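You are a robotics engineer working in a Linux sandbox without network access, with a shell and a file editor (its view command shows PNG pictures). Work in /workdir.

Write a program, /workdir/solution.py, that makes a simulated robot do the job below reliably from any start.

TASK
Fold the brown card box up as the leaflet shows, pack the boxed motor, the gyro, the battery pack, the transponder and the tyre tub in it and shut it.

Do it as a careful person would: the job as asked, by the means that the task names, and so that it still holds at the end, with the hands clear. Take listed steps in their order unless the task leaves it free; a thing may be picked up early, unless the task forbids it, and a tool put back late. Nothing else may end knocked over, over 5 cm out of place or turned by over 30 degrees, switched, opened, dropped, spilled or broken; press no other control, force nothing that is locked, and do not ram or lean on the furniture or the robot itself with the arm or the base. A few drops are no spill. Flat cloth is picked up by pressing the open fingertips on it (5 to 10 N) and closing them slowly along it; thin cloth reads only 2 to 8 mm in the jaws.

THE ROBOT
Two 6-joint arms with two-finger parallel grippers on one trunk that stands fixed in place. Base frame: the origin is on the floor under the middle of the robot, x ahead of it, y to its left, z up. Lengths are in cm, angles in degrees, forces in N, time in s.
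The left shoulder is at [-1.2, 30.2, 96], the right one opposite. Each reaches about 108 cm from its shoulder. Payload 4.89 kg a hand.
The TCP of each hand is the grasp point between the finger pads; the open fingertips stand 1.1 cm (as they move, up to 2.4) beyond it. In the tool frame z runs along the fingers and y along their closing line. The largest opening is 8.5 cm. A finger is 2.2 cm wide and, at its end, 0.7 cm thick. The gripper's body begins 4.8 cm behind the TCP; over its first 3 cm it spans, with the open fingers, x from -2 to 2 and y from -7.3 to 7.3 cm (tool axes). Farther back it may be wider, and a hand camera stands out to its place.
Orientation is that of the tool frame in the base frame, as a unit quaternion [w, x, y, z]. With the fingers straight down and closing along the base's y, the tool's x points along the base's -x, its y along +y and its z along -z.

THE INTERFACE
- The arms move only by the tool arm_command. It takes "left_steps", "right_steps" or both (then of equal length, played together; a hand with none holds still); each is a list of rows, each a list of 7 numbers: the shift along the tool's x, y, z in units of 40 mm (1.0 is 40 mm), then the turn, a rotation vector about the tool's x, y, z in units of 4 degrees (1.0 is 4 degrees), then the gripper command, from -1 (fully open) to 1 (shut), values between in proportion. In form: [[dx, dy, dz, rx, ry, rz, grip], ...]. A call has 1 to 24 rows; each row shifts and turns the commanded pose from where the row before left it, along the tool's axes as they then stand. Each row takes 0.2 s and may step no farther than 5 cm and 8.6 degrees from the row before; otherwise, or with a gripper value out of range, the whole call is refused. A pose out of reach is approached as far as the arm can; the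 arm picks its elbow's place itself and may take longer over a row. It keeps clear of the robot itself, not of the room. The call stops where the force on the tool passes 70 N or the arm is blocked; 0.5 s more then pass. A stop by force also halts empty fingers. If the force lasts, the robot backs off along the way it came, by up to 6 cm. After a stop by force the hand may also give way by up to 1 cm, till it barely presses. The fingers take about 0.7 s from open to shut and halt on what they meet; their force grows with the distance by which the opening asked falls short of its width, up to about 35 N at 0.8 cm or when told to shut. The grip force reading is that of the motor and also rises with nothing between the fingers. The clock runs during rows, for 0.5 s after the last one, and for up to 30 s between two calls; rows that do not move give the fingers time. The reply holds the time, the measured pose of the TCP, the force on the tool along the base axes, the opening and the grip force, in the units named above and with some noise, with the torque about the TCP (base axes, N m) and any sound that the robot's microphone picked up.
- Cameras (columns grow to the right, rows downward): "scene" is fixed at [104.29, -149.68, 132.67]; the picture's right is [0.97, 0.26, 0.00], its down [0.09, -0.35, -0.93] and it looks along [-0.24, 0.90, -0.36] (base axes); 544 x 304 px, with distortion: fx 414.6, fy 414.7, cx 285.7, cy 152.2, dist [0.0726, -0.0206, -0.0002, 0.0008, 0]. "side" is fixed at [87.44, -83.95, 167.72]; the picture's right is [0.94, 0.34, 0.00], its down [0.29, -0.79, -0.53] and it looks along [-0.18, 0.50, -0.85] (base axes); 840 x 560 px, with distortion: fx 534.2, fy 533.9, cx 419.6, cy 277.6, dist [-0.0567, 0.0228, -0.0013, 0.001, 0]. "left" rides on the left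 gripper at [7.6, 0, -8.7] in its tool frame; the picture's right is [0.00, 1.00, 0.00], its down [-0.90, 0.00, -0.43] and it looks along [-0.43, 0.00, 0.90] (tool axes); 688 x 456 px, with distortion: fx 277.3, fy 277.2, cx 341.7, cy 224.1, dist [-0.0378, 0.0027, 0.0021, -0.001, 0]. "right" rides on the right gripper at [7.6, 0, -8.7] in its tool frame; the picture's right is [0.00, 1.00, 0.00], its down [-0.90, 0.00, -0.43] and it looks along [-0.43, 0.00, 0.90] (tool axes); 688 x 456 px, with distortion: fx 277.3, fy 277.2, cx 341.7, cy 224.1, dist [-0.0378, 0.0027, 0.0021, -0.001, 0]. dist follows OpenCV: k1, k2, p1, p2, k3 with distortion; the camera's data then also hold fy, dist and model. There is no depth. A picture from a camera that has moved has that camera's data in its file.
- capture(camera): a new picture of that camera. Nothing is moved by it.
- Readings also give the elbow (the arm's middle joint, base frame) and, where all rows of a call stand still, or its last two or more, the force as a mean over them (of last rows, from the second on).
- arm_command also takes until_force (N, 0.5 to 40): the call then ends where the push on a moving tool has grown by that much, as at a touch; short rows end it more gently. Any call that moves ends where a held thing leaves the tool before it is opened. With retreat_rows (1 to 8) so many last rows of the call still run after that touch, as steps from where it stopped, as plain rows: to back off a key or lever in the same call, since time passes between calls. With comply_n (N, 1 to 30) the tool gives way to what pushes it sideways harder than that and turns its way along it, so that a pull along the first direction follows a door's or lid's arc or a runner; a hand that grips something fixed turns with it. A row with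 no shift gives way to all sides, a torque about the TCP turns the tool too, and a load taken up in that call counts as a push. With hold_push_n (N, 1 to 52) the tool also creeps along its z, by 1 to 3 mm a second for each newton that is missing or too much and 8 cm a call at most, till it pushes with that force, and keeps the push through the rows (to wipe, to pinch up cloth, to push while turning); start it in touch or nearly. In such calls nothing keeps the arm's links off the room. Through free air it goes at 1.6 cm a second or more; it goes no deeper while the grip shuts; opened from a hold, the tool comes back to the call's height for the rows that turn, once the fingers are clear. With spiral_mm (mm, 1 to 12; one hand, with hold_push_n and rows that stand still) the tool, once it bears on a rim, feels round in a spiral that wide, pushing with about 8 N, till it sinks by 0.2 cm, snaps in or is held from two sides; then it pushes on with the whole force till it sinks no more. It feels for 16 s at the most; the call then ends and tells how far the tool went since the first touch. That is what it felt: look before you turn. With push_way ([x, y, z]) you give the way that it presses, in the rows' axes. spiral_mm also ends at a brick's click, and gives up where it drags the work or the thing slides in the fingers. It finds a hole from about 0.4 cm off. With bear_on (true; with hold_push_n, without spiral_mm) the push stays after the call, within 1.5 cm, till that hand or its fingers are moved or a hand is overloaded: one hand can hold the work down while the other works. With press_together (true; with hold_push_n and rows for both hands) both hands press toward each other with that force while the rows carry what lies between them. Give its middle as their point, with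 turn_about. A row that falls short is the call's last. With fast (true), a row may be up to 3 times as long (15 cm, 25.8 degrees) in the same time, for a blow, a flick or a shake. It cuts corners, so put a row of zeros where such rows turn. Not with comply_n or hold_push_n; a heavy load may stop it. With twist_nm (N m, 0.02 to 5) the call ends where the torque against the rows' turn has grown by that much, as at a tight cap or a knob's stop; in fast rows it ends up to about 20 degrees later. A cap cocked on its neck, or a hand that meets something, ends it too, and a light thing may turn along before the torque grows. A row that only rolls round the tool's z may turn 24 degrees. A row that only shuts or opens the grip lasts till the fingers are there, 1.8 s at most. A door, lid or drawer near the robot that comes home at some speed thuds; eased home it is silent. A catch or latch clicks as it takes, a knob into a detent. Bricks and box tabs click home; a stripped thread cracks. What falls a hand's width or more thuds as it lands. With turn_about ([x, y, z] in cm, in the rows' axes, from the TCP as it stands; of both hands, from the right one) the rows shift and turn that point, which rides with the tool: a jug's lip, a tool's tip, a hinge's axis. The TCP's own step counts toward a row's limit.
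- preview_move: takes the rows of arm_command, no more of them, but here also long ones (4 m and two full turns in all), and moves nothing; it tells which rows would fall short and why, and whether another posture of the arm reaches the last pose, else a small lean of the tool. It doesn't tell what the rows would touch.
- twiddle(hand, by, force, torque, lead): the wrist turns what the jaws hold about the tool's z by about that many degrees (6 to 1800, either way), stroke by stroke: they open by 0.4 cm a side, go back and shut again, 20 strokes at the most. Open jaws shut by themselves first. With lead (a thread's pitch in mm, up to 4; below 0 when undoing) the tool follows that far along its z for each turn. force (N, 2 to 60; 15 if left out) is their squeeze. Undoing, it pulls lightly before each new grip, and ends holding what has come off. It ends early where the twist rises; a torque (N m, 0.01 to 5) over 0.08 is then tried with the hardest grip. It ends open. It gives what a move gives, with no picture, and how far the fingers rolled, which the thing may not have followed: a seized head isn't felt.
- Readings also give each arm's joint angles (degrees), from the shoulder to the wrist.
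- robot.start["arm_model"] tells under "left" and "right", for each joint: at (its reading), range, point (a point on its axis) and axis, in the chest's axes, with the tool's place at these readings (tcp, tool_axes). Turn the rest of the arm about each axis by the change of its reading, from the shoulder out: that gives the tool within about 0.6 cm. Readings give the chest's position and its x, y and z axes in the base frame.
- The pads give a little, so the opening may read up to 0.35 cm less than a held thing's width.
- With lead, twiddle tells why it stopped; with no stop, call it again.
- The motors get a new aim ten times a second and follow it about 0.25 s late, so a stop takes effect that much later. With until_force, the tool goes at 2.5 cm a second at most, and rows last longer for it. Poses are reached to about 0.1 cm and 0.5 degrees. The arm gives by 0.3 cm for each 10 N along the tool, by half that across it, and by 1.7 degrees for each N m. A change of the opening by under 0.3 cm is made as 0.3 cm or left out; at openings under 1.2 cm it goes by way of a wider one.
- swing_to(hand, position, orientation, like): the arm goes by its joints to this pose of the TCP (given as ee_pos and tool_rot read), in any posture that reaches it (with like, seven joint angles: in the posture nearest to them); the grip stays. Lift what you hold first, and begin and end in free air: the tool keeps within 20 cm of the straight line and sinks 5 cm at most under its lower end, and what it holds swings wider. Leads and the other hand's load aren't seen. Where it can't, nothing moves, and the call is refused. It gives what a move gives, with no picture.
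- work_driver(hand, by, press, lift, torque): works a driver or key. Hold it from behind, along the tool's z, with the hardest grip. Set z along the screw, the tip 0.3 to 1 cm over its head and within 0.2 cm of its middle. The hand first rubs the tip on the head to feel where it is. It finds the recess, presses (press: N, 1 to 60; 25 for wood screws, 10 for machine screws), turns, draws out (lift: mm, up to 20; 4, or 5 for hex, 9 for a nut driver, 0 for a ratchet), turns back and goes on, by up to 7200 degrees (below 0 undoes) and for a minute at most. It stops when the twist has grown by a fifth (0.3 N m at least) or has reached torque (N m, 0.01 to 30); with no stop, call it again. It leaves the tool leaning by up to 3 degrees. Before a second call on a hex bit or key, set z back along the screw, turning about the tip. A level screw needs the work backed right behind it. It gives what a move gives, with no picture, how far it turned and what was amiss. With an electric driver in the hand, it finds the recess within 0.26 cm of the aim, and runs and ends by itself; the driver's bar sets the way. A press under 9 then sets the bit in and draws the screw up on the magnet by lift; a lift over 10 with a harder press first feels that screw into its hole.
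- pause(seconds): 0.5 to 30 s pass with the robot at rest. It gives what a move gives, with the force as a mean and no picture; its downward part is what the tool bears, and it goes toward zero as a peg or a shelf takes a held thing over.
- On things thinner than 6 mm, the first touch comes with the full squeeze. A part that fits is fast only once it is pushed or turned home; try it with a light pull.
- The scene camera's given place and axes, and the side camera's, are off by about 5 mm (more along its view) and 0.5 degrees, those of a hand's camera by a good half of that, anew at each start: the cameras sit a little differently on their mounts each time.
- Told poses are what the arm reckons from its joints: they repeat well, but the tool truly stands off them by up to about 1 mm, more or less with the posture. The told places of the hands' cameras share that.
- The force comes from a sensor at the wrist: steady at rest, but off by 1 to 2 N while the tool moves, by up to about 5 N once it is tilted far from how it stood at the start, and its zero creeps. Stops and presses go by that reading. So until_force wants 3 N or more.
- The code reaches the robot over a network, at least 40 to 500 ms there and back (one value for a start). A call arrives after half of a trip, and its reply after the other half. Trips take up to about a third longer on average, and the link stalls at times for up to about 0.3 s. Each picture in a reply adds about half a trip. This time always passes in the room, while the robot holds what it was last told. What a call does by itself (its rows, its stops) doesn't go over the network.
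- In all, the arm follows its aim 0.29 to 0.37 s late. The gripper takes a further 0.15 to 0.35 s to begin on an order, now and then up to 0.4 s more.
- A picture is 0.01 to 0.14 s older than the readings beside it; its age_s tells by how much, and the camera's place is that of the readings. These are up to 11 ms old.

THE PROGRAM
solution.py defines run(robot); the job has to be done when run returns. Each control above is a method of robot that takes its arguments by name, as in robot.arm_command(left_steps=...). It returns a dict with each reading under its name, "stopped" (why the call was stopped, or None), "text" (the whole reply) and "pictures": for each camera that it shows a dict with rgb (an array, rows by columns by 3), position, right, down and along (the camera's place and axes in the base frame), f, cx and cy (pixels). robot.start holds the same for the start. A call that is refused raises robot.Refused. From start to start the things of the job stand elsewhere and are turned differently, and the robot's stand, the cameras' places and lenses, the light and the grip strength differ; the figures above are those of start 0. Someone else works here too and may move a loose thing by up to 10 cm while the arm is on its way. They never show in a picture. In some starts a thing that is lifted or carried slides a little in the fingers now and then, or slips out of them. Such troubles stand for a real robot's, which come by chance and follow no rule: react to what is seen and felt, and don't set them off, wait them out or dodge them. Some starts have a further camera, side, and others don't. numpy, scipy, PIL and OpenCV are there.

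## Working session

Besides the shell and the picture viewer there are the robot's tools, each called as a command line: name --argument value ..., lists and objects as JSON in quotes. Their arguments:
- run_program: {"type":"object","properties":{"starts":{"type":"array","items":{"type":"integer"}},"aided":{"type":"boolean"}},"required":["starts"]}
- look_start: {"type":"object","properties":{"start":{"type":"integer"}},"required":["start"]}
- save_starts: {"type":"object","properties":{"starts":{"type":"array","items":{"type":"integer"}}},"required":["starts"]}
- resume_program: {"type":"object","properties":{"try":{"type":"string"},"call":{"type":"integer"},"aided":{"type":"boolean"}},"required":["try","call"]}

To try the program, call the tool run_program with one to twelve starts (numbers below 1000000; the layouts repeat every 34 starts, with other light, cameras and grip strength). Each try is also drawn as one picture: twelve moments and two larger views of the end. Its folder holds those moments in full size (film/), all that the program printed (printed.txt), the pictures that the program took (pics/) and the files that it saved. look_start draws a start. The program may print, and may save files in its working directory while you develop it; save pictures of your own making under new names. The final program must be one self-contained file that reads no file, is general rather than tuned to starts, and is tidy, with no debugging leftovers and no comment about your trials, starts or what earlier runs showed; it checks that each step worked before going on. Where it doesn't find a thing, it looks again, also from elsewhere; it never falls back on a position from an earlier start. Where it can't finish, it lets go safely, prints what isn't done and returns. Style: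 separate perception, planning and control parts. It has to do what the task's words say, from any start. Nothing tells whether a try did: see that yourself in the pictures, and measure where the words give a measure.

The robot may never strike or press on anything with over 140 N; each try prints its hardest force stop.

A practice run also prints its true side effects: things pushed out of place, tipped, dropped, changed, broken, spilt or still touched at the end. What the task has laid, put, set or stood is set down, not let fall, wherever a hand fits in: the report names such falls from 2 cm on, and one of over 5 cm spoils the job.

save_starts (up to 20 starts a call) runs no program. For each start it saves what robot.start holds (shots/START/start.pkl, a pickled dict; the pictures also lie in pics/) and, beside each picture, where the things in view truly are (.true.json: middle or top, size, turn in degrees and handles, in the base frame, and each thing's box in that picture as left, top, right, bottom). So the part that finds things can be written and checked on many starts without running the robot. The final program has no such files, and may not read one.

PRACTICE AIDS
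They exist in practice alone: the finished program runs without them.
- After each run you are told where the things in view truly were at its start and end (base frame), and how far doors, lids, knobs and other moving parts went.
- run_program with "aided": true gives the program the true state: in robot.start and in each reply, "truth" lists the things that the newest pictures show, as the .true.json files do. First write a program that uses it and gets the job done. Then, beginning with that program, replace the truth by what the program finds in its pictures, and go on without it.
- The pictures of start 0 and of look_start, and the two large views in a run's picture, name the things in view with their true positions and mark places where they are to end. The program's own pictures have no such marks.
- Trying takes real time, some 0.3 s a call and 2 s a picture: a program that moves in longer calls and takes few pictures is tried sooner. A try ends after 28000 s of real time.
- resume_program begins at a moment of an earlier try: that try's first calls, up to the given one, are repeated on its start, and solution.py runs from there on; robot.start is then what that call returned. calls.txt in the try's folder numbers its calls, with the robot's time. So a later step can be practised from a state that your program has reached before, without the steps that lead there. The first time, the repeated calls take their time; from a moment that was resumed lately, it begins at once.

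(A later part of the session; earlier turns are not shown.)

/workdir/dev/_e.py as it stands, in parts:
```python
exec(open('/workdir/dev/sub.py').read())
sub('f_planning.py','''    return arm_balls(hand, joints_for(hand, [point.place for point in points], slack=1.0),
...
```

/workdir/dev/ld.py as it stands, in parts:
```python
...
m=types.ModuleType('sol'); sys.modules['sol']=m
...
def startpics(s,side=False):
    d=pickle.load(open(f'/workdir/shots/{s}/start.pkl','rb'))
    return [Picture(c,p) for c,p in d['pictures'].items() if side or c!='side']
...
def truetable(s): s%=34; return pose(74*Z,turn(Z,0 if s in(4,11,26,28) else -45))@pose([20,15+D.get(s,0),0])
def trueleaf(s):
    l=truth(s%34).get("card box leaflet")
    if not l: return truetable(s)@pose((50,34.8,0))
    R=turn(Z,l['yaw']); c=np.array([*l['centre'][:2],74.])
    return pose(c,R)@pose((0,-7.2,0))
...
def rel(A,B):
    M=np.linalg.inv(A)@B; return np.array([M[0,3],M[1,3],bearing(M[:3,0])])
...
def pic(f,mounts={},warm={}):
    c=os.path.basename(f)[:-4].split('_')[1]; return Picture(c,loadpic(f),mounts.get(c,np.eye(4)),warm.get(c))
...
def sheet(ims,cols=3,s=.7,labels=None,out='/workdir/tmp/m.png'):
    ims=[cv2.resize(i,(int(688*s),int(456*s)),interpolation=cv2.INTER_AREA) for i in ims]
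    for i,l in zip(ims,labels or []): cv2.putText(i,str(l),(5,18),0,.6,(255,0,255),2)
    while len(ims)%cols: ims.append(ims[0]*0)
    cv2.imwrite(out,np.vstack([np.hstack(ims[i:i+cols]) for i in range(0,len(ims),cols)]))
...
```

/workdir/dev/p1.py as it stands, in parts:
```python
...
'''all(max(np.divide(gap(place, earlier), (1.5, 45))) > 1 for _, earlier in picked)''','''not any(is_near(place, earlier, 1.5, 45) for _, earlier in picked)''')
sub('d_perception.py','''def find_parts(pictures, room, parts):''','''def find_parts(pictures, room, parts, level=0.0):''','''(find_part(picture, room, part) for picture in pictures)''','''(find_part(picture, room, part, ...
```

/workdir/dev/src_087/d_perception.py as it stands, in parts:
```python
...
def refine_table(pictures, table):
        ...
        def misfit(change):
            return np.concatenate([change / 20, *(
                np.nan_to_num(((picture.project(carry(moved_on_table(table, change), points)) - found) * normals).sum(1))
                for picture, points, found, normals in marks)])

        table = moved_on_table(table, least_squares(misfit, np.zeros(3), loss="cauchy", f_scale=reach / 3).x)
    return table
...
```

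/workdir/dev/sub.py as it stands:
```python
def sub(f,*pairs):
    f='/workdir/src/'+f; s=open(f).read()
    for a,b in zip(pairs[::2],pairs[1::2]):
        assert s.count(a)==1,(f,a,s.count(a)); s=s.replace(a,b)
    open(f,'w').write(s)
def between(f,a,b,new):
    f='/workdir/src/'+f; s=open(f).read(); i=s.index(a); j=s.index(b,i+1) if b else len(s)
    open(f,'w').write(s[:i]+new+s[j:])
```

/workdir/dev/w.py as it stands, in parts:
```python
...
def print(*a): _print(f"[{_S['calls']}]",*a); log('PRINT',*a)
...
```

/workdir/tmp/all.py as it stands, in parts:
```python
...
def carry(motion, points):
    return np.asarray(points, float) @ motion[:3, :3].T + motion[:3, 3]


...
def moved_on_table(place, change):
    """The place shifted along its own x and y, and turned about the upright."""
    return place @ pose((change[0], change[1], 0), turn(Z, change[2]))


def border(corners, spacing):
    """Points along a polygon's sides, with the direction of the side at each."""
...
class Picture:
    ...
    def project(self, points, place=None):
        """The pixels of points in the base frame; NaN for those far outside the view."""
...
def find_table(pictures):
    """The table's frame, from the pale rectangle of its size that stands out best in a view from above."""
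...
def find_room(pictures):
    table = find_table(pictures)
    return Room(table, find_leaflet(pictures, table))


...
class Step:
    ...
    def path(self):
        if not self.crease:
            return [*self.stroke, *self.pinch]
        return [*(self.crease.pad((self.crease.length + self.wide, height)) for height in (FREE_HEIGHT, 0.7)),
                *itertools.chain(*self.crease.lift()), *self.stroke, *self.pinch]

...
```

```bash
cd /workdir; cat src/f_planning.py; cat src/c_arm.py
```

```text
# ======================================================================================
# Planning: which hand does what, and how it gets there
# ======================================================================================

ENOUGH_ROOM = 2.5
LEAST_ROOM = 0.6
HOLD_APPROACH = 9.0
ARM_GAP = 1.0
SLACKS = (1.0, 2.0, 4.0, 7.0)
SNAG_BERTH = 20.0


@dataclass
class Sweep:
    """A path of one arm with the space that it takes."""
    hand: str
    path: list
    balls: tuple
    room: float


def sweep_of(room, hand, path, step=2.5, angle=12.0, slack=0.0):
    """The sweep of a path, or None if the arm cannot follow it."""
    fine = refined(path, step, angle)
    joints = joints_for(hand, [point.place for point in fine], slack)
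    if np.isnan(joints).any() or (len(fine) > 1 and np.abs(np.diff(joints, axis=0)).max() > 60):
        return None
    balls = arm_balls(hand, joints, [point.width for point in fine])
    return Sweep(hand, path, balls, room.clearance(balls).min())


def is_clear(room, hand, path, blocks, slack=0.0):
    """Whether the arm can follow the path close by the blocks."""
    sweep = sweep_of(room, hand, path, 2.0, slack=slack)
    return bool(sweep) and sweep.room > LEAST_ROOM * (1 - slack) and block_clearance(sweep.balls, blocks).min() > -0.3 - slack


def balls_at(hand, points):
    return arm_balls(hand, joints_for(hand, [point.place for point in points], SLACKS[-1]), [point.width for point in points])


def joined(*groups):
    """Several groups of balls as one posture."""
    return (np.concatenate([centres.reshape(-1, 3) for centres, _ in groups])[None],
            np.concatenate([np.tile(radii, len(centres)) for centres, radii in groups]))


def thinned(balls, spacing=2.0):
    """The postures that differ from the last kept one by more than spacing."""
    centres, radii = balls
    kept = [centres[0]]
    for posture in centres[1:]:
        if all(np.abs(posture - earlier).max() > spacing for earlier in kept):
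            kept.append(posture)
    return np.array(kept), radii + spacing / 4


def standing_on(point, lean, way, roll):
    """Shut fingers that lean toward way and stand with their lowest edge over a point of a level face."""
    along = -Z * cos(lean) - heading(way) * sin(lean)
    corner = (FINGER_THICKNESS if roll % 180 else PAD_HALF_WIDTH) * sin(lean)
    return fingertip_at(point + corner * Z, along, turn(along, roll) @ heading(way + 90), 0.0)


def flat_holds(spots):
    """Shut fingers that stand on the spots of a flat panel and lean every way, with their costs."""
    leans = [(0, way) for way in (0, 45)] + list(itertools.product((18, 32, 45), range(0, 360, 30)))
    for spot, (lean, way), roll in itertools.product(spots, leans, (0, 90, 180, 270)):
        yield (lean / (56 if roll % 180 else 90) + 0.04 * np.hypot(*(spot - np.mean(spots, 0))),
               standing_on(np.array([*spot, CARD]), lean, way, roll))


def wall_holds():
    """Shut fingers that bear on the top of the front wall, with their costs."""
    for rank, lean in enumerate(WALL_LEANS):
        yield from ((0.3 * rank, point) for point in (on_front_wall(lean), on_front_wall(lean).rolled()))


@cache
def holds_on(panel):
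    """The costs and the poses of all holds on a panel."""
    costs, points = zip(*(flat_holds(HOLD_SPOTS[panel]) if panel in HOLD_SPOTS else wall_holds()))
    return np.array(costs), np.array([point.place for point in points])


def hold_room(room, hand, places, blocks, work):
    """The clearance of each holding pose, on the card and above it, from all that is about."""
    least = np.full(len(places), -np.inf)
    raised = places.copy()
    raised[:, 2, 3] += HOLD_APPROACH
    low, high = joints_for(hand, places), joints_for(hand, raised)
    fine = np.flatnonzero(np.abs(low - high).max(1) < 40)
    if len(fine):
        balls = arm_balls(hand, low[fine], 0.0)
        least[fine] = np.minimum.reduce([room.clearance(balls), room.clearance(arm_balls(hand, high[fine], 0.0)),
                                         block_clearance(balls, blocks) + 1.0])
        fine = fine[least[fine] > LEAST_ROOM]
    if len(fine):
        finish = (work.balls[0][-1:], work.balls[1])
        apart = np.minimum(ball_clearance(arm_balls(hand, low[fine], 0.0), thinned(work.balls)),
                           ball_clearance(arm_balls(hand, high[fine], 0.0), finish))
        least[fine] = np.minimum(least[fine], apart - ARM_GAP)
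    return least


def placed(path, place, rolled=False):
    return [(point.rolled() if rolled else point).moved(place) for point in path]


@dataclass
class Teamwork:
    """The hand that works a step, which way round it does, and where the other holds; all in the box's frame.

    together holds the paths, by hand, on which both go on afterwards, if any; balls are the space that they take.
    """
    hand: str
    rolled: bool
    hold: Waypoint
    balls: tuple
    together: dict = None


def plan_fold(room, box, step):
    """Shares a fold out between the hands, or None."""
    works = [(sweep_of(room, hand, placed(step.path, box.place, rolled)), rolled) for hand in HANDS for rolled in (False, True)]
    works = sorted((pair for pair in works if pair[0] and pair[0].room > LEAST_ROOM), key=lambda pair: -pair[0].room)
    blocks = [block for folds in step.passes for block in box.folded(folds).blocks(without=(step.held,))]
    costs, places = holds_on(step.held)
    best = (-np.inf, None)
    on_table = room.inside((box.place @ places)[:, :3] @ (0, 0, tip_length(0.0), 1)) > 2.4
    for work, rolled in works:
        least = hold_room(room, other(work.hand), box.place @ places, blocks, work)
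        scores = np.where(on_table & (least > LEAST_ROOM), 2 * np.minimum(least, min(work.room, ENOUGH_ROOM)) - costs, -np.inf)
        if scores.max() > best[0]:
            hold = Waypoint(places[scores.argmax()], 0.0)
            taken = joined(work.balls, balls_at(other(work.hand), [hold.moved(box.place)]))
            best = (scores.max(), Teamwork(work.hand, rolled, hold, taken))
    return best[1]


def plan_shutting(room, box):
    """Shares the shutting out between the hands, or None."""
    best = (LEAST_ROOM, None)
    for rank, lean in enumerate(WALL_LEANS):
        lid_path, flap_path = tuck_strokes(lean)
        hold = on_front_wall(lean)
        lid_path, flap_path = refined_together([[SHUTTING.path[0], *SHUTTING.path, *lid_path],
                                                [hold.shifted(HOLD_APPROACH * Z), *[hold] * len(SHUTTING.path), *flap_path]], 3, 12)
        for hand, rolled, turned in itertools.product(HANDS, (False, True), (False, True)):
            first = sweep_of(room, hand, placed(lid_path, box.place, rolled), 9, 30)
            second = first and sweep_of(room, other(hand), placed(flap_path, box.place, turned), 9, 30)
            if second:
                apart = min(ball_clearance((one[None], first.balls[1]), (two[None], second.balls[1]))[0]
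                            for one, two in zip(first.balls[0], second.balls[0]))
                score = min(first.room, second.room, apart - 1.6 * ARM_GAP, ENOUGH_ROOM) - 0.3 * rank
                if score > best[0]:
                    paths = [placed(path, np.eye(4), way) for path, way in zip(tuck_strokes(lean), (rolled, turned))]
                    best = (score, Teamwork(hand, rolled, hold.rolled() if turned else hold, joined(first.balls, second.balls),
                                            dict(zip((hand, other(hand)), paths))))
    return best[1]


def plan_step(room, box, step):
    return plan_shutting(room, box) if step is SHUTTING else plan_fold(room, box, step)


def joint_leg(first, last):
    return np.linspace(first, last, 2 + int((np.abs(last - first) * (1, 1, 1, 0.5, 0.5, 0.3)).max() / 1.5))


def search_route(ends, is_free):
    """Postures that lead from one end to the other by free legs, found by growing a tree from each; or None."""
    random, trees = np.random.default_rng(0), [[[end]] for end in ends]
    for attempt in range(900):
        near, far = trees[::-1] if attempt % 2 else trees
        branch = near[int(len(near) * random.random() ** 2)]
        stride = random.choice((6, 14, 30)) * ((0, -0.3, 0, 0, 0, 0) + random.normal(size=6) * (1, 0.7, 0.7, 1, 0.7, 1))
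        stop = np.clip(branch[-1] + stride, JOINT_LOW + 3, JOINT_HIGH - 8)
        if is_free(stop, stop) and is_free(branch[-1], stop):
            near.append([*branch, stop])
            meeting = min(far, key=lambda candidate: np.abs(candidate[-1] - stop).max())
            if is_free(stop, meeting[-1]):
                stops = [*branch, stop, *meeting[::-1]][::-1 if attempt % 2 else 1]
                route = [0]
                while route[-1] < len(stops) - 1:
                    route.append(next(index for index in range(len(stops) - 1, 0, -1)
                                      if index == route[-1] + 1 or is_free(stops[route[-1]], stops[index])))
                return [stops[index] for index in route]
    return None


def plan_travel(room, hand, start, goal, blocks, other_balls=None, snags=()):
    """A path through free air from one waypoint to another that keeps away from the postures in snags, or None.

    The arm may start out folded more tightly than usual.
    """
    slack = next((slack for slack in SLACKS if np.isfinite(joints_for(hand, [start.place], slack)).all()), 1.0)
    ends = joints_for(hand, [start.place, goal.place], slack)
    if np.isnan(ends).any() or (other_balls and ball_clearance(balls_at(hand, [goal]), other_balls)[0] < 0):
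        return None
    blocks = [*blocks, room.slab()]

    def free_room(joints):
        least = np.inf
        for width in {start.width, goal.width}:
            balls = arm_balls(hand, joints, width)
            least = np.minimum(least, np.minimum(room.clearance(balls), block_clearance(balls, blocks)))
            if other_balls:
                least = np.minimum(least, ball_clearance(balls, other_balls) - ARM_GAP)
        return least

    at_ends = free_room(ends) - 0.15

    def is_free(*stops):
        if np.isnan(stops).any():
            return False
        joints = np.concatenate([joint_leg(first, last) for first, last in zip(stops, stops[1:])])
        if any(np.abs(joints - snag).max(1).min() < min(SNAG_BERTH, 0.8 * np.abs(ends - snag).max(1).min()) for snag in snags):
            return False
        needed = np.minimum(ENOUGH_ROOM, (at_ends + 0.04 * np.abs(joints[:, None] - ends).max(2)).min(1))
        return np.isfinite(joints_for(hand, arm_chain(hand, joints)[-1], slack)).all() and (free_room(joints) >= needed).all()

    tops = [joints_for(hand, [shifted(point.place, rise * Z) for point in (start, goal)]) for rise in (6, 12, 20, 30)]
    routes = ([ends[0], *between, ends[1]] for between in [[], *(top[part] for top in tops for part in ([0], [1], [0, 1]))])
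    route = next((route for route in routes if is_free(*route)), None) or search_route(ends, is_free)
    if route is None:
        return None
    path = [start]
    for place in arm_chain(hand, np.concatenate([joint_leg(*leg) for leg in zip(route, route[1:])]))[-1][:-1]:
        if not is_near(path[-1].place, place, 2.4, 4.5):
            path.append(Waypoint(place, goal.width))
    return path[1:] + [goal]


def rest_places(room, hand, start, work, other_balls):
    """Poses for a hand that is not needed, clear of the other's work, the best first."""
    bends = ((-25, 120), (-15, 105), (0, 90), (-25, 105), (-20, 90), (-15, 80))
    joints = np.array([(swivel, lift, elbow, lift + elbow, 90, 0)
                       for swivel in range(-70, 60, 10) for lift, elbow in bends], float)
    balls, places = arm_balls(hand, joints, OPEN), arm_chain(hand, joints)[-1]
    least = np.minimum.reduce([3 * room.clearance(balls), ball_clearance(balls, thinned(work, 4.0)) - ARM_GAP,
                               3 * ball_clearance(balls, other_balls)])
    order = np.argsort(np.linalg.norm(places[:, :3, 3] - start.place[:3, 3], axis=1) / 8 - np.minimum(least, 15))
    return [Waypoint(places[index], start.width) for index in order if least[index] > ENOUGH_ROOM][:6]


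def view_places(room, hand, start, target, distance, blocks, wide=None, unlike=()):
    """Poses from which the hand's camera sees the target past its fingers, with their costs, the best first.

    wide is the direction that the long side of the picture should have, if any; unlike holds poses to keep away from.
    """
    leans = [(0, 0), *itertools.product((15, 30, 45, 58), range(0, 360, 30))]
    places, costs = [], []
    for (lean, way), roll in itertools.product(leans, range(0, 360, 30)):
        sight = -Z * cos(lean) - heading(way) * sin(lean)
        rotation = frame(sight, heading(roll)) @ turn(Y, CLEAR_SIGHT)
        places.append(pose(target - distance * sight - rotation @ CAMERA_PLACE, rotation))
        costs.append(lean / 20 + (0 if wide is None else 4 * (1 - np.dot(wide, rotation[:, 1]) ** 2)))
    joints = joints_for(hand, places, slack=-0.5)
    fine = np.flatnonzero(np.isfinite(joints[:, 0]))
    if not len(fine):
        return []
    balls = arm_balls(hand, joints[fine], OPEN)
    fine = fine[np.minimum(room.clearance(balls), block_clearance(balls, blocks)) > 2 * ENOUGH_ROOM]
    views = [(costs[index] + gap(start.place, places[index])[1] / 150
              + sum(max(0.0, 100 - gap(place, places[index])[1]) / 25
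                    + 15 * max(0.0, place[:3, 2] @ places[index][:3, 2] - cos(45)) for place in unlike),
              Waypoint(places[index], start.width)) for index in fine]
    return sorted(views, key=lambda view: view[0])


def sight_balls(view, target):
    """Balls that cover what a camera at this pose needs free to see the target."""
    eye = carry(view.place, CAMERA_PLACE)
    return np.linspace(eye, target, 6)[None], np.linspace(4, 14, 6)
# ======================================================================================
# Model of the arms and the room
# ======================================================================================

TABLE_HEIGHT = 74.0
OPEN = 8.5
PAD_HALF_WIDTH, FINGER_THICKNESS = 1.1, 0.7
UPPER_ARM, FOREARM, SHOULDER_SHIFT, WRIST_SHIFT, WRIST_LINK, TOOL_LENGTH = 42.5, 39.2, 13.8, 13.35, 10.0, 24.21
MIRROR = {"left": -1.0, "right": 1.0}
SHOULDER = {"left": np.array([6.0, 42.0, 96.0]), "right": np.array([6.0, -42.0, 96.0])}
JOINT_LOW = np.array([-120.0, -70.0, 16.0, -55.0, 14.0, -171.0])
JOINT_HIGH = np.array([120.0, 100.0, 143.0, 262.0, 164.0, 171.0])
JOINT_SLACK = np.array([8.0, 8.0, 17.0, 8.0, 5.0, 3.0])
FINGER_BALLS, CAMERA_BALL = 4, 19
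CAMERA_PLACE, CLEAR_SIGHT = np.array([7.6, 0.0, -8.7]), 11.5


def other(hand):
    return HANDS[1 - HANDS.index(hand)]


def tip_length(width):
    """How far the fingertips stand beyond the TCP at this opening."""
    return np.sqrt(5.715 ** 2 - (np.asarray(width) / 2 - 0.54) ** 2) - 3.25


@dataclass
class Waypoint:
    """A pose of the TCP with the opening of the fingers."""
    place: np.ndarray
    width: float

    def moved(self, motion):
        return Waypoint(motion @ self.place, self.width)

    def shifted(self, by):
        return Waypoint(shifted(self.place, by), self.width)

    def opened(self, width):
        return Waypoint(self.place, width)

    def drawn_back(self, by):
        return self.shifted(-by * self.place[:3, 2])

    def rolled(self):
        """The same grip with the two fingers changed over."""
        return Waypoint(self.place @ pose(np.zeros(3), turn(Z, 180)), self.width)


def fingertip_at(point, along, closing, width, finger=0):
    """Puts the end of one pad (finger 1 or -1), or the middle between them (0), at a point."""
    rotation = frame(along, closing)
    return Waypoint(pose(point - rotation @ [0, finger * width / 2, tip_length(width)], rotation), width)


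def refined_together(paths, step, angle):
    """Paths of one length, with waypoints added in step so that none lies farther than step or angle from the last."""
    results = [[path[0]] for path in paths]
    for index in range(len(paths[0]) - 1):
        legs = [path[index:index + 2] for path in paths]
        count = int(np.max([np.divide(gap(start.place, end.place), (step, angle)) for start, end in legs]) - 1e-6) + 1
        for result, (start, end) in zip(results, legs):
            result += [Waypoint(blend(start.place, end.place, share), start.width + share * (end.width - start.width))
                       for share in np.arange(1, count) / count] + [end]
    return results


def refined(path, step, angle):
    return refined_together([path], step, angle)[0]


def arm_plane(hand, swivel):
    """The way that the arm points, and the way from it to the robot's middle."""
    angle = MIRROR[hand] * swivel
    zero = np.zeros_like(angle)
    return (np.stack([cos(angle), sin(angle), zero], -1),
            MIRROR[hand] * np.stack([-sin(angle), cos(angle), zero], -1))


def arm_chain(hand, joints):
    """Points and directions along the arm, and the TCP's poses, for rows of six joint angles."""
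    out, inward = arm_plane(hand, joints[:, 0])

    def pointing(angle):
        return out * sin(angle)[:, None] + Z * cos(angle)[:, None]

    pitch = joints[:, 1] + joints[:, 2] - joints[:, 3] + 90
    link = pointing(pitch)
    elbow = SHOULDER[hand] + UPPER_ARM * pointing(joints[:, 1])
    wrist = elbow + FOREARM * pointing(joints[:, 1] + joints[:, 2])
    along = pointing(pitch + 90) * sin(joints[:, 4:5]) + inward * cos(joints[:, 4:5])
    roll = MIRROR[hand] * joints[:, 5:6]
    x_axis = -link * cos(roll) - np.cross(along, link) * sin(roll)
    places = np.tile(np.eye(4), (len(joints), 1, 1))
    places[:, :3, :3] = np.stack([x_axis, np.cross(along, x_axis), along], -1)
    places[:, :3, 3] = wrist + WRIST_SHIFT * inward + WRIST_LINK * link + TOOL_LENGTH * along
    return elbow, wrist, inward, link, places


def joints_for(hand, places, slack=0.0):
    """Joint angles for poses of the TCP; rows of NaN where the arm cannot work in comfort, or with slack 1, at all."""
    places = np.asarray(places)
    along = places[:, :3, 2]
    centre = places[:, :3, 3] - TOOL_LENGTH * along - SHOULDER[hand]
    with np.errstate(invalid="ignore"):
        aside = np.arcsin(WRIST_SHIFT / np.hypot(centre[:, 0], centre[:, 1]))
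        swivel = np.degrees(MIRROR[hand] * np.arctan2(centre[:, 1], centre[:, 0]) - aside)
        out, inward = arm_plane(hand, swivel)
        pitch = np.degrees(np.arctan2((along * out).sum(1), along[:, 2])) - 90
        link = out * sin(pitch)[:, None] + Z * cos(pitch)[:, None]
        wrist = centre - WRIST_LINK * link
        ahead, above = (wrist * out).sum(1), wrist[:, 2]
        straightness = (ahead ** 2 + above ** 2 - UPPER_ARM ** 2 - FOREARM ** 2) / (2 * UPPER_ARM * FOREARM)
        elbow = np.degrees(np.arccos(np.where(straightness < 1.04, np.minimum(straightness, 1), np.nan)))
        lift = np.degrees(np.arctan2(ahead, above)
                          - np.arctan2(FOREARM * sin(elbow), UPPER_ARM + FOREARM * cos(elbow)))
        x_axis = places[:, :3, 0]
        roll = np.arctan2(-(x_axis * np.cross(along, link)).sum(1), -(x_axis * link).sum(1))
        joints = np.stack([swivel, lift, elbow, (lift + elbow - pitch + 166.5) % 360 - 76.5,
                           np.degrees(np.arccos((along * inward).sum(1))),
                           MIRROR[hand] * np.degrees(roll)], -1)
        spare = np.minimum(joints - JOINT_LOW, JOINT_HIGH - joints) + slack * JOINT_SLACK
        fine = (spare > 0).all(1) & (ahead > 20 - 2 * slack)
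    joints[~fine] = np.nan
    return joints


def gripper_balls(widths):
    """Balls in the tool frame that cover the gripper and its camera; the fingers come first."""
    half, tip = widths / 2, tip_length(widths)
    knuckle, crank = (half + 1.7, tip - 5.2), (5.6 + 0.24 * half, -6.4 - 0.56 * half)
    paired = [(half + 0.5, tip - 1.0, 1.15), (half + 0.9, tip - 3.0, 1.4), (*knuckle, 1.7), (*crank, 1.3),
              ((knuckle[0] + crank[0]) / 2, (knuckle[1] + crank[1]) / 2, 1.5), (2.0, -7.2, 2.4)]
    balls = [(0, side * y, z, radius) for y, z, radius in paired for side in (1, -1)]
    balls += [(0, 0, z, 4.1) for z in (-11.5, -15.0, -19.5, -24.2, -28.0)]
    balls += [(-4.4, 0, -10.3, 2.6), (5.2, 0, -11.3, 1.4), (8.3, 0, -10.0, 2.3)]
    centres = np.stack([np.stack(np.broadcast_arrays(widths, *ball[:3])[1:], -1) for ball in balls], 1)
    return centres, np.array([ball[3] for ball in balls])


def arm_balls(hand, joints, widths):
    """Centres (postures x balls x 3) and radii of balls that cover the whole arm."""
    elbow, wrist, inward, link, places = arm_chain(hand, joints)
    local, radii = gripper_balls(np.broadcast_to(np.asarray(widths, float), len(joints)))
    gripper = np.einsum("nij,nkj->nki", places[:, :3, :3], local) + places[:, None, :3, 3]
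    shoulder = np.broadcast_to(SHOULDER[hand], elbow.shape)
    links = [(wrist + WRIST_SHIFT * inward + at * link, 4.2) for at in (-2.5, 2.0, 6.0)]
    links += [(wrist + at * inward, 4.3) for at in (-2.5, 3.0, 8.0)]
    links += [(wrist + share * (elbow - wrist), 4.6) for share in np.arange(0.14, 0.9, 0.14)]
    links += [(elbow + at * inward, 6.4) for at in (0.0, 6.0, 12.5, 18.7)]
    links += [(elbow + share * (shoulder - elbow) + SHOULDER_SHIFT * inward, 6.2) for share in (0.2, 0.4, 0.6, 0.8, 1.0)]
    links += [(shoulder, 8.0), (shoulder - 10 * Z, 8.0)]
    return (np.concatenate([gripper, np.stack([centre for centre, _ in links], 1)], 1),
            np.concatenate([radii, [radius for _, radius in links]]))


def block(place, low, high):
    """A cuboid given by two corners in the axes of place: its middle's pose and its half sizes."""
    low, high = np.asarray(low, float), np.asarray(high, float)
    return place @ pose((low + high) / 2), np.abs(high - low) / 2


def block_clearance(balls, blocks):
    """For each posture, the least distance between its balls and the blocks."""
    centres, radii = balls
    least = np.full(len(centres), np.inf)
    for place, half in blocks:
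        outside = np.maximum(np.abs((centres - place[:3, 3]) @ place[:3, :3]) - half, 0)
        least = np.minimum(least, (np.sqrt((outside ** 2).sum(-1)) - radii).min(1))
    return least


def ball_clearance(balls, others):
    """For each posture, the least distance between its balls and all postures of the others."""
    centres, radii = balls
    far, far_radii = others[0].reshape(-1, 3), np.tile(others[1], len(others[0]))
    least = []
    for part in np.array_split(centres, 1 + centres.size * len(far) // 6_000_000):
        squares = (part ** 2).sum(-1)[..., None] + (far ** 2).sum(-1) - 2 * part @ far.T
        least.append(((np.sqrt(np.maximum(squares, 0)) - far_radii).min(2) - radii).min(1))
    return np.concatenate(least)


CHEST = block(np.eye(4), (-11, -57, 60), (20, 57, 79.8))
MAST = block(np.eye(4), (-11, -2.3, 60), (-6.2, 2.3, 150))
HEAD = block(np.eye(4), (-15, -8, 149), (4, 8, 162))


@dataclass
class Room:
    """The table's frame has its origin at a front corner, x along the front edge and y toward the wall."""
    table: np.ndarray
    leaflet: np.ndarray

    LENGTH, DEPTH, WALL = 100.0, 50.0, 50.2
    LEAFLET_SIZE, LEAFLET_LEAN = (42.0, 30.4), 18.0

    @property
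    def top(self):
        return self.table[2, 3]

    def inside(self, points):
        """How far points lie inside the rim of the table top."""
        x, y, _ = np.moveaxis(carry(np.linalg.inv(self.table), points), -1, 0)
        return np.minimum(np.minimum(x, self.LENGTH - x), np.minimum(y, self.DEPTH - y))

    def fixtures(self):
        width, height = self.LEAFLET_SIZE
        sheet = self.leaflet @ pose(np.zeros(3), turn(X, -self.LEAFLET_LEAN))
        return [block(self.table, (-150, self.WALL, -100), (250, self.WALL + 50, 200)),
                block(sheet, (-width / 2, 0, 0), (width / 2, 15, height))]

    def slab(self):
        return block(self.table, (0, 0, -4), (self.LENGTH, self.DEPTH, 0))

    def clearance(self, balls):
        """The least distance of each posture from the wall, the leaflet, the table and the robot itself."""
        centres, radii = balls
        above_table = 3 * ((centres[:, FINGER_BALLS:, 2] - radii[FINGER_BALLS:]).min(1) - self.top)
        ends = [0, 1, CAMERA_BALL]
        own_shoulder = np.linalg.norm(centres[:, ends, None] - centres[:, None, -3:], axis=-1) - radii[ends, None] - radii[-3:]
        return np.minimum.reduce([above_table, block_clearance(balls, self.fixtures()), own_shoulder.min((1, 2)) - 1.5,
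                                  block_clearance((centres[:, :-2], radii[:-2]), [CHEST, MAST, HEAD])])
```

```bash
cd /workdir; cat > /tmp/t.py <<'E'
exec(open('/workdir/dev/ld.py').read())
s=610
P=startpics(s); r=find_room(P)
ims=[]
for p in P:
    im=np.uint8(p.rgb[:,:,::-1]).copy()
    for T,col in ((r.table,(0,0,255)),(truetable(s),(0,255,0))):
        rim,_=border([(0,0,0),(100,0,0),(100,50,0),(0,50,0)],1.0)
        for u in p.project(carry(T,rim)):
            if np.isfinite(u).all(): cv2.circle(im,tuple(np.int32(u)),1,col,-1)
    ims.append(im)
sheet(ims,2,1.0,[p.camera for p in P])
E
python3 /tmp/t.py
```

```text
(no output)
```

View /workdir/tmp/m.png

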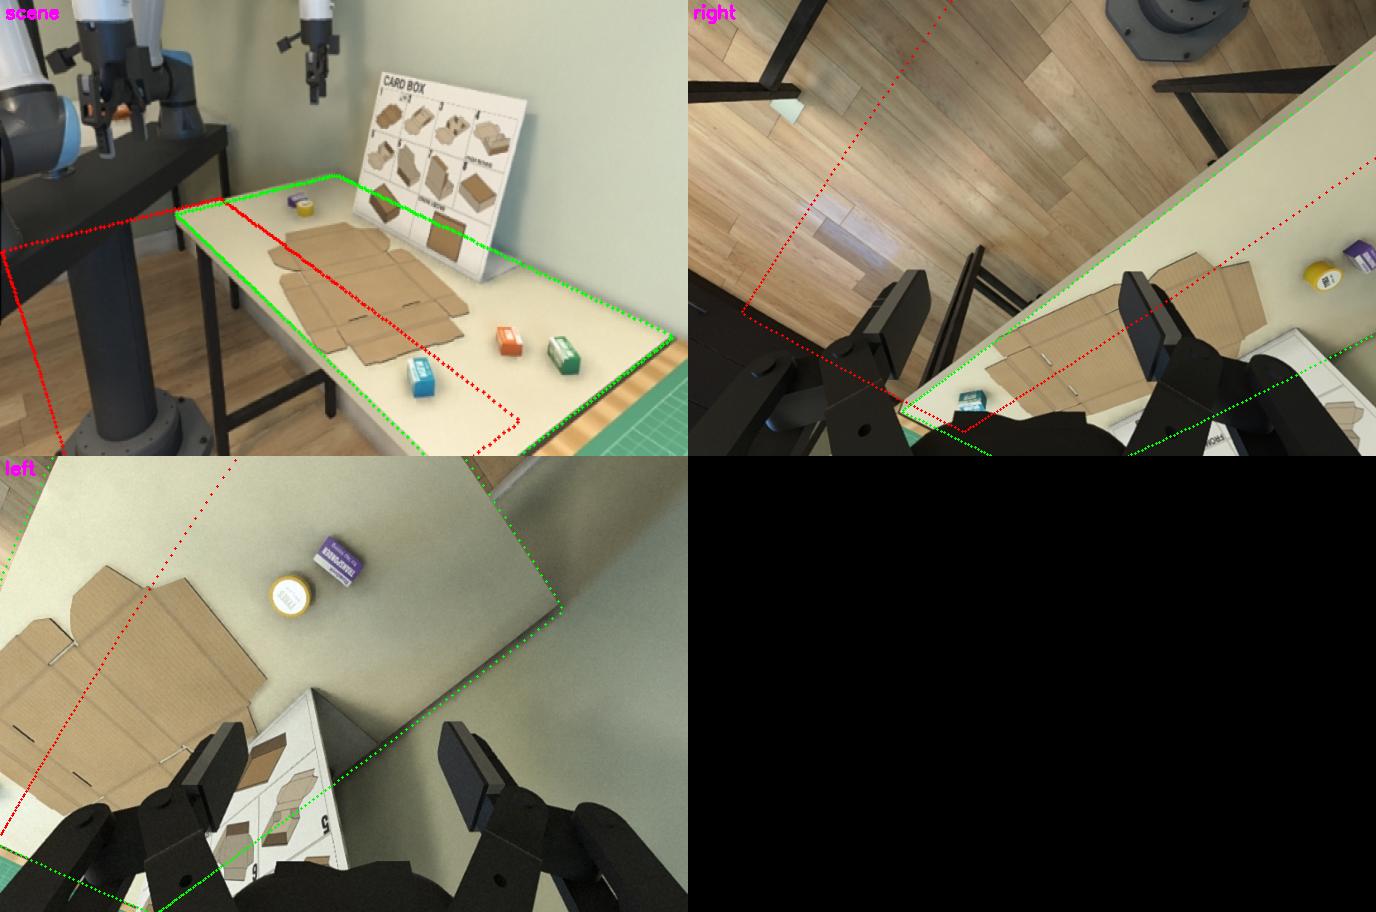

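```bash
cd /workdir; cat > /tmp/t.py <<'E'
exec(open('/workdir/dev/ld.py').read())
s=610
P=startpics(s)
orig=m.refine_table
def rt(p,t):
    print('raw',rel(truetable(s),t)); return orig(p,t)
m.refine_table=rt
ols=m.least_squares
def ls(f,x,**k):
    r=ols(f,x,**k); print('  step',r.x,len(r.fun)); return r
m.least_squares=ls
print(rel(truetable(s),m.find_table(P)))
E
python3 /tmp/t.py
```

```text
raw [-1.25 -0.83 -1.  ]
  step [ -2.04 -35.75  -1.42] 52
  step [ 0.77 -0.03  2.78] 12
  step [ 0.17 -0.    0.19] 12
[ -2.97 -36.59   0.55]
```

```bash
cd /workdir; cat > /tmp/t.py <<'E'
exec(open('/workdir/dev/sub.py').read())
sub('d_perception.py','''                np.nan_to_num(((picture.project(carry(moved_on_table(table, change), points)) - found) * normals).sum(1))
                for picture, points, found, normals in marks)])

        table = moved_on_table(table, least_squares(misfit, np.zeros(3), loss="cauchy", f_scale=reach / 3).x)''','''                np.nan_to_num(((picture.project(carry(moved_on_table(table, change), points)) - found) * normals).sum(1), nan=99)
                for picture, points, found, normals in marks)])

        table = moved_on_table(table, least_squares(misfit, np.zeros(3), bounds=(-3, 3), loss="cauchy", f_scale=reach / 3).x)''')
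E
python3 /tmp/t.py; cat > /tmp/t.py <<'E'
exec(open('/workdir/dev/ld.py').read())
import glob
orig=m.refine_table
raw=[None]
def rt(p,t):
    raw[0]=t; return orig(p,t)
m.refine_table=rt
for s in sorted(int(os.path.basename(d)) for d in glob.glob('/workdir/shots/*')):
    P=startpics(s)
    t=m.find_table(P)
    a,b=rel(truetable(s),raw[0]),rel(truetable(s),t)
    if np.abs(b).max()>1.2 or np.abs(a).max()>2.5: print(s,s%34,a,b)
E
time python3 /tmp/t.py
```

```text
4 4 [ 1.5 -0.5  0. ] [ 6.79 -0.   -0.09]
20 20 [-1.5 -1.5  0. ] [-4.43 -3.63 -0.66]
25 25 [-0.25 -0.84 -1.  ] [-0.2   2.25 -0.18]
400 26 [ 1.5 -0.5  0. ] [ 1.26 -0.27  0.1 ]
402 28 [5.5 0.5 0. ] [ 5.75  0.05 -0.01]
403 29 [ 0.77  0.14 -1.  ] [ 2.77 -0.34  0.33]
421 13 [ 5.26 -1.06  1.  ] [ 2.08  0.47 -0.08]
426 18 [-2.91 -2.9   2.  ] [-2.58 -0.87  0.01]
434 26 [0.5 0.5 0. ] [ 1.63 -0.39  0.24]
436 28 [-1.23  0.17 -1.  ] [-2.52  0.49  0.13]
446 4 [ 3.77  0.09 -1.  ] [ 4.53  0.21 -0.35]
453 11 [ 4.5 -0.5  0. ] [ 3.64 -0.23 -0.22]
468 26 [ 4.5 -0.5  0. ] [ 4.11 -0.68 -0.19]
470 28 [-0.5  0.5  0. ] [-1.81  0.23  0.39]
480 4 [ 2.5 -0.5  0. ] [ 2.65 -0.   -0.26]
487 11 [ 0.03 -0.19 -2.  ] [ 4.28 -0.38 -0.25]
502 26 [-0.5 -0.5  0. ] [-2.41 -0.2   0.47]
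514 4 [-1.5 -0.5  0. ] [-3.23 -0.65  0.12]
519 9 [ 0.91 -1.86 -1.  ] [-0.15 -1.62  0.11]
521 11 [-0.74 -1.16  1.  ] [-2.02 -0.39  0.35]
538 28 [ 0.77  0.14 -1.  ] [ 2.36  0.28 -0.1 ]
548 4 [-0.5 -0.5  0. ] [-1.47  0.52 -0.18]
555 11 [-0.5 -0.5  0. ] [-3.19  0.05  0.01]
572 28 [ 4.26 -1.07  1.  ] [ 5.63 -0.2  -0.15]
610 32 [-1.25 -0.83 -1.  ] [0.19 2.15 0.03]
real	0m37.176s
user	0m47.752s
sys	0m8.193s
```

```bash
cd /workdir; ls runs | tail -80 | tr '\n' ' '; ls runs/103_start604/pics | head; cat > /tmp/t.py <<'E'
exec(open('/workdir/dev/ld.py').read())
import glob,re
seen=set()
for d in sorted(glob.glob('/workdir/runs/*_start*'))[::-1]:
    run=os.path.basename(d); n=int(run[:3]); s=int(run.split('start')[1].split('_')[0])
    if n<78 or s in seen: continue
    if 'resum' in open(d+'/calls.txt').read()[:400]: continue
    fs=sorted(glob.glob(d+'/pics/*.png'),key=lambda f:int(os.path.basename(f).split('_')[0]))
    first=[f for f in fs if os.path.basename(f).startswith('000') and 'side' not in f]
    rest=[f for f in fs if not os.path.basename(f).startswith('000')][:2]
    if len(fs)<40 or len(first)<3: continue
    seen.add(s)
    P=[pic(f) for f in first+rest]
    r=find_room(P)
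    print(run,s%34,rel(truetable(s),r.table),rel(trueleaf(s),r.leaflet),flush=True)
E
time python3 /tmp/t.py
```

```text
078_start23 078_start24 078_start26 078_start29 078_start30 078_start31 078_start32 078_start33 079_start33 080_start32 081_start32 082_start32 083_start33 084_start11 084_start26 084_start32 084_start33 085_start102 085_start103 085_start104 085_start105 085_start107 085_start108 085_start109 085_start110 085_start111 085_start112 086_start217 086_start218 086_start219 086_start220 086_start221 086_start222 086_start223 086_start224 086_start225 086_start226 087_start220 087_start221 087_start225 087_start226 088_start28 088_start4 089_start4 090_start26 091_start38 091_start60 091_start62 091_start79 096_start400 096_start402 096_start434 096_start570 096_start60 096_start62 097_start412 097_start419 097_start428 097_start436 097_start446 097_start468 097_start504 097_start519 098_start504 099_start436 100_start436 101_start436 102_start4 103_start600 103_start601 103_start602 103_start603 103_start604 103_start605 103_start606 103_start607 103_start608 103_start609 103_start610 103_start611 000_left.json
000_left.png
000_right.json
000_right.png
000_scene.json
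000_scene.png
000_side.json
000_side.png
004_right.json
004_right.png
103_start611 33 [ 0.51  0.83 -0.07] [-0.18  0.61 -0.07]Traceback (most recent call last):
  File "/tmp/t.py", line 7, in <module>
    if 'resum' in open(d+'/calls.txt').read()[:400]: continue
                  ~~~~^^^^^^^^^^^^^^^^
FileNotFoundError: [Errno 2] No such file or directory: '/workdir/runs/103_start610/calls.txt'

real	0m1.184s
user	0m1.208s
sys	0m0.128s
```

```bash
cd /workdir; sed -i "s/if 'resum' in open(d+'\/calls.txt').read()\[:400\]: continue/if not os.path.exists(d+'\/calls.txt'): continue/" /tmp/t.py; time python3 /tmp/t.py
```

```text
103_start611 33 [ 0.51  0.83 -0.07] [-0.18  0.61 -0.07]
103_start609 31 [0.25 0.18 0.06] [0.28 0.67 0.06]
103_start608 30 [ 0.07 -0.52  0.19] [0.01 0.78 0.19]
103_start607 29 [-0.61  0.52 -0.11] [ 0.02  0.86 -0.11]
103_start606 28 [-0.41 -0.25  0.11] [-0.48  0.24  0.11]
103_start605 27 [-0.05 -0.5   0.15] [-0.15  0.54  0.15]
103_start604 26 [-0.17 -0.12  0.01] [-0.18  0.69 -0.99]
103_start603 25 [-0.37 -0.05 -0.15] [-0.01  0.27 -0.15]
103_start602 24 [ 0.51  0.25 -0.09] [ 0.07  0.68 -0.09]
103_start601 23 [ 0.15 -0.27  0.04] [ 0.12  0.48 -0.96]
103_start600 22 [-0.18  0.12 -0.28] [ 0.2   0.43 -0.28]
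097_start519 9 [-0.19 -0.08  0.08] [-0.25  0.86  0.08]
097_start504 28 [0.46 0.01 0.21] [0.33 0.59 0.21]
097_start468 26 [-0.53 -0.16  0.11] [0.2  1.14 0.11]
097_start446 4 [ 0.3   0.18 -0.07] [ 0.34  0.32 -0.07]
097_start436 28 [ 0.38  0.63 -0.05] [ 0.41  0.68 -0.05]
097_start428 20 [-0.3  -0.52  0.33] [0.16 0.44 0.33]
097_start419 11 [-0.05 -0.51 -0.17] [ 0.02  0.14 -0.17]
097_start412 4 [-0.12 -0.5   0.26] [-0.28  0.22  0.26]
096_start62 28 [ 0.37  0.61 -0.12] [ 0.44  0.9  -0.12]
096_start60 26 [-0.14 -0.37  0.23] [-0.28  0.34  0.23]
096_start570 26 [-0.43 -0.29  0.08] [-0.48  0.28  0.08]
096_start434 26 [0.11 0.21 0.13] [0.53 1.23 0.13]
096_start402 28 [ 0.3   0.03 -0.09] [ 0.36  0.35 -0.09]
096_start400 26 [-0.01 -0.29  0.18] [-0.12  0.37  0.18]
091_start79 11 [-0.03  1.08 -0.97] [ 0.05  0.43 -0.97]
091_start38 4 [ 0.    0.56 -0.26] [ 0.16  0.84 -0.26]
088_start4 4 [-0.04  0.08 -0.03] [ 0.48  0.96 -0.03]
087_start226 22 [-0.01 -0.44  0.08] [0.15 1.18 0.08]
087_start225 21 [ 0.14 -0.14  0.1 ] [0.14 0.78 0.1 ]
087_start221 17 [-0.23 -0.06 -0.07] [-0.11  0.72 -0.07]
087_start220 16 [-0.19 -0.36  0.17] [-0.3   0.55  0.17]
086_start224 20 [0.34 0.43 0.1 ] [ 0.14  0.81 -0.9 ]
086_start223 19 [0.19 0.26 0.05] [0.23 1.14 0.05]
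086_start222 18 [-0.2  0.  -0.4] [-0.74  0.58  1.6 ]
086_start219 15 [-0.53  0.31 -0.11] [-0.62  0.63 -0.11]
086_start218 14 [-0.63 -0.01  0.08] [-0.11  0.6   0.08]
086_start217 13 [-0.11 -0.03 -0.19] [ 0.01  0.7  -0.19]
085_start112 10 [0.09 0.2  0.02] [0.07 0.71 0.02]
085_start111 9 [ 0.04 -0.16  0.06] [-0.    0.76 -0.94]
085_start110 8 [ 0.17 -0.31  0.25] [0.08 0.65 0.25]
085_start109 7 [-0.77 -0.08 -0.25] [-0.05  0.53 -0.25]
085_start108 6 [ 0.3   0.51 -0.1 ] [-0.14  0.62 -0.1 ]
085_start107 5 [-0.63 -0.36  0.06] [-0.09  0.83 -0.94]
085_start105 3 [-0.05 -0.1   0.  ] [-0.05  0.46 -1.  ]
085_start104 2 [-0.04 -0.07 -0.11] [-0.4   0.37 -1.11]
085_start103 1 [ 0.63  0.28 -0.08] [ 0.17  0.72 -0.08]
085_start102 0 [-0.37 -0.11 -0.05] [ 0.23  0.29 -0.05]
084_start33 33 [-0.23 -0.21  0.25] [-0.32  0.84  0.25]
084_start32 32 [ 0.19 -0.17  0.13] [0.18 0.68 0.13]
084_start26 26 [ 0.28  0.33 -0.11] [ 0.34  0.44 -0.11]
084_start11 11 [-0.43  0.03  0.07] [-0.48  0.59 -0.93]
078_start31 31 [-0.13  0.16 -0.14] [-0.48  0.48 -0.14]
078_start30 30 [-0.31  0.28 -0.41] [-0.49  0.77 -0.41]
078_start29 29 [ 0.37  0.03 -0.22] [ 0.07  0.28 -0.22]
078_start24 24 [-0.12  0.1   0.25] [0.22 0.83 0.25]
078_start23 23 [-0.34  0.01 -0.1 ] [ 0.02  0.44 -0.1 ]
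078_start22 22 [-0.13  0.13 -0.02] [-0.41  0.67 -1.02]
078_start19 19 [-0.07 -0.33  0.09] [-0.06  0.58  0.09]
real	0m42.213s
user	0m47.789s
sys	0m4.730s
```

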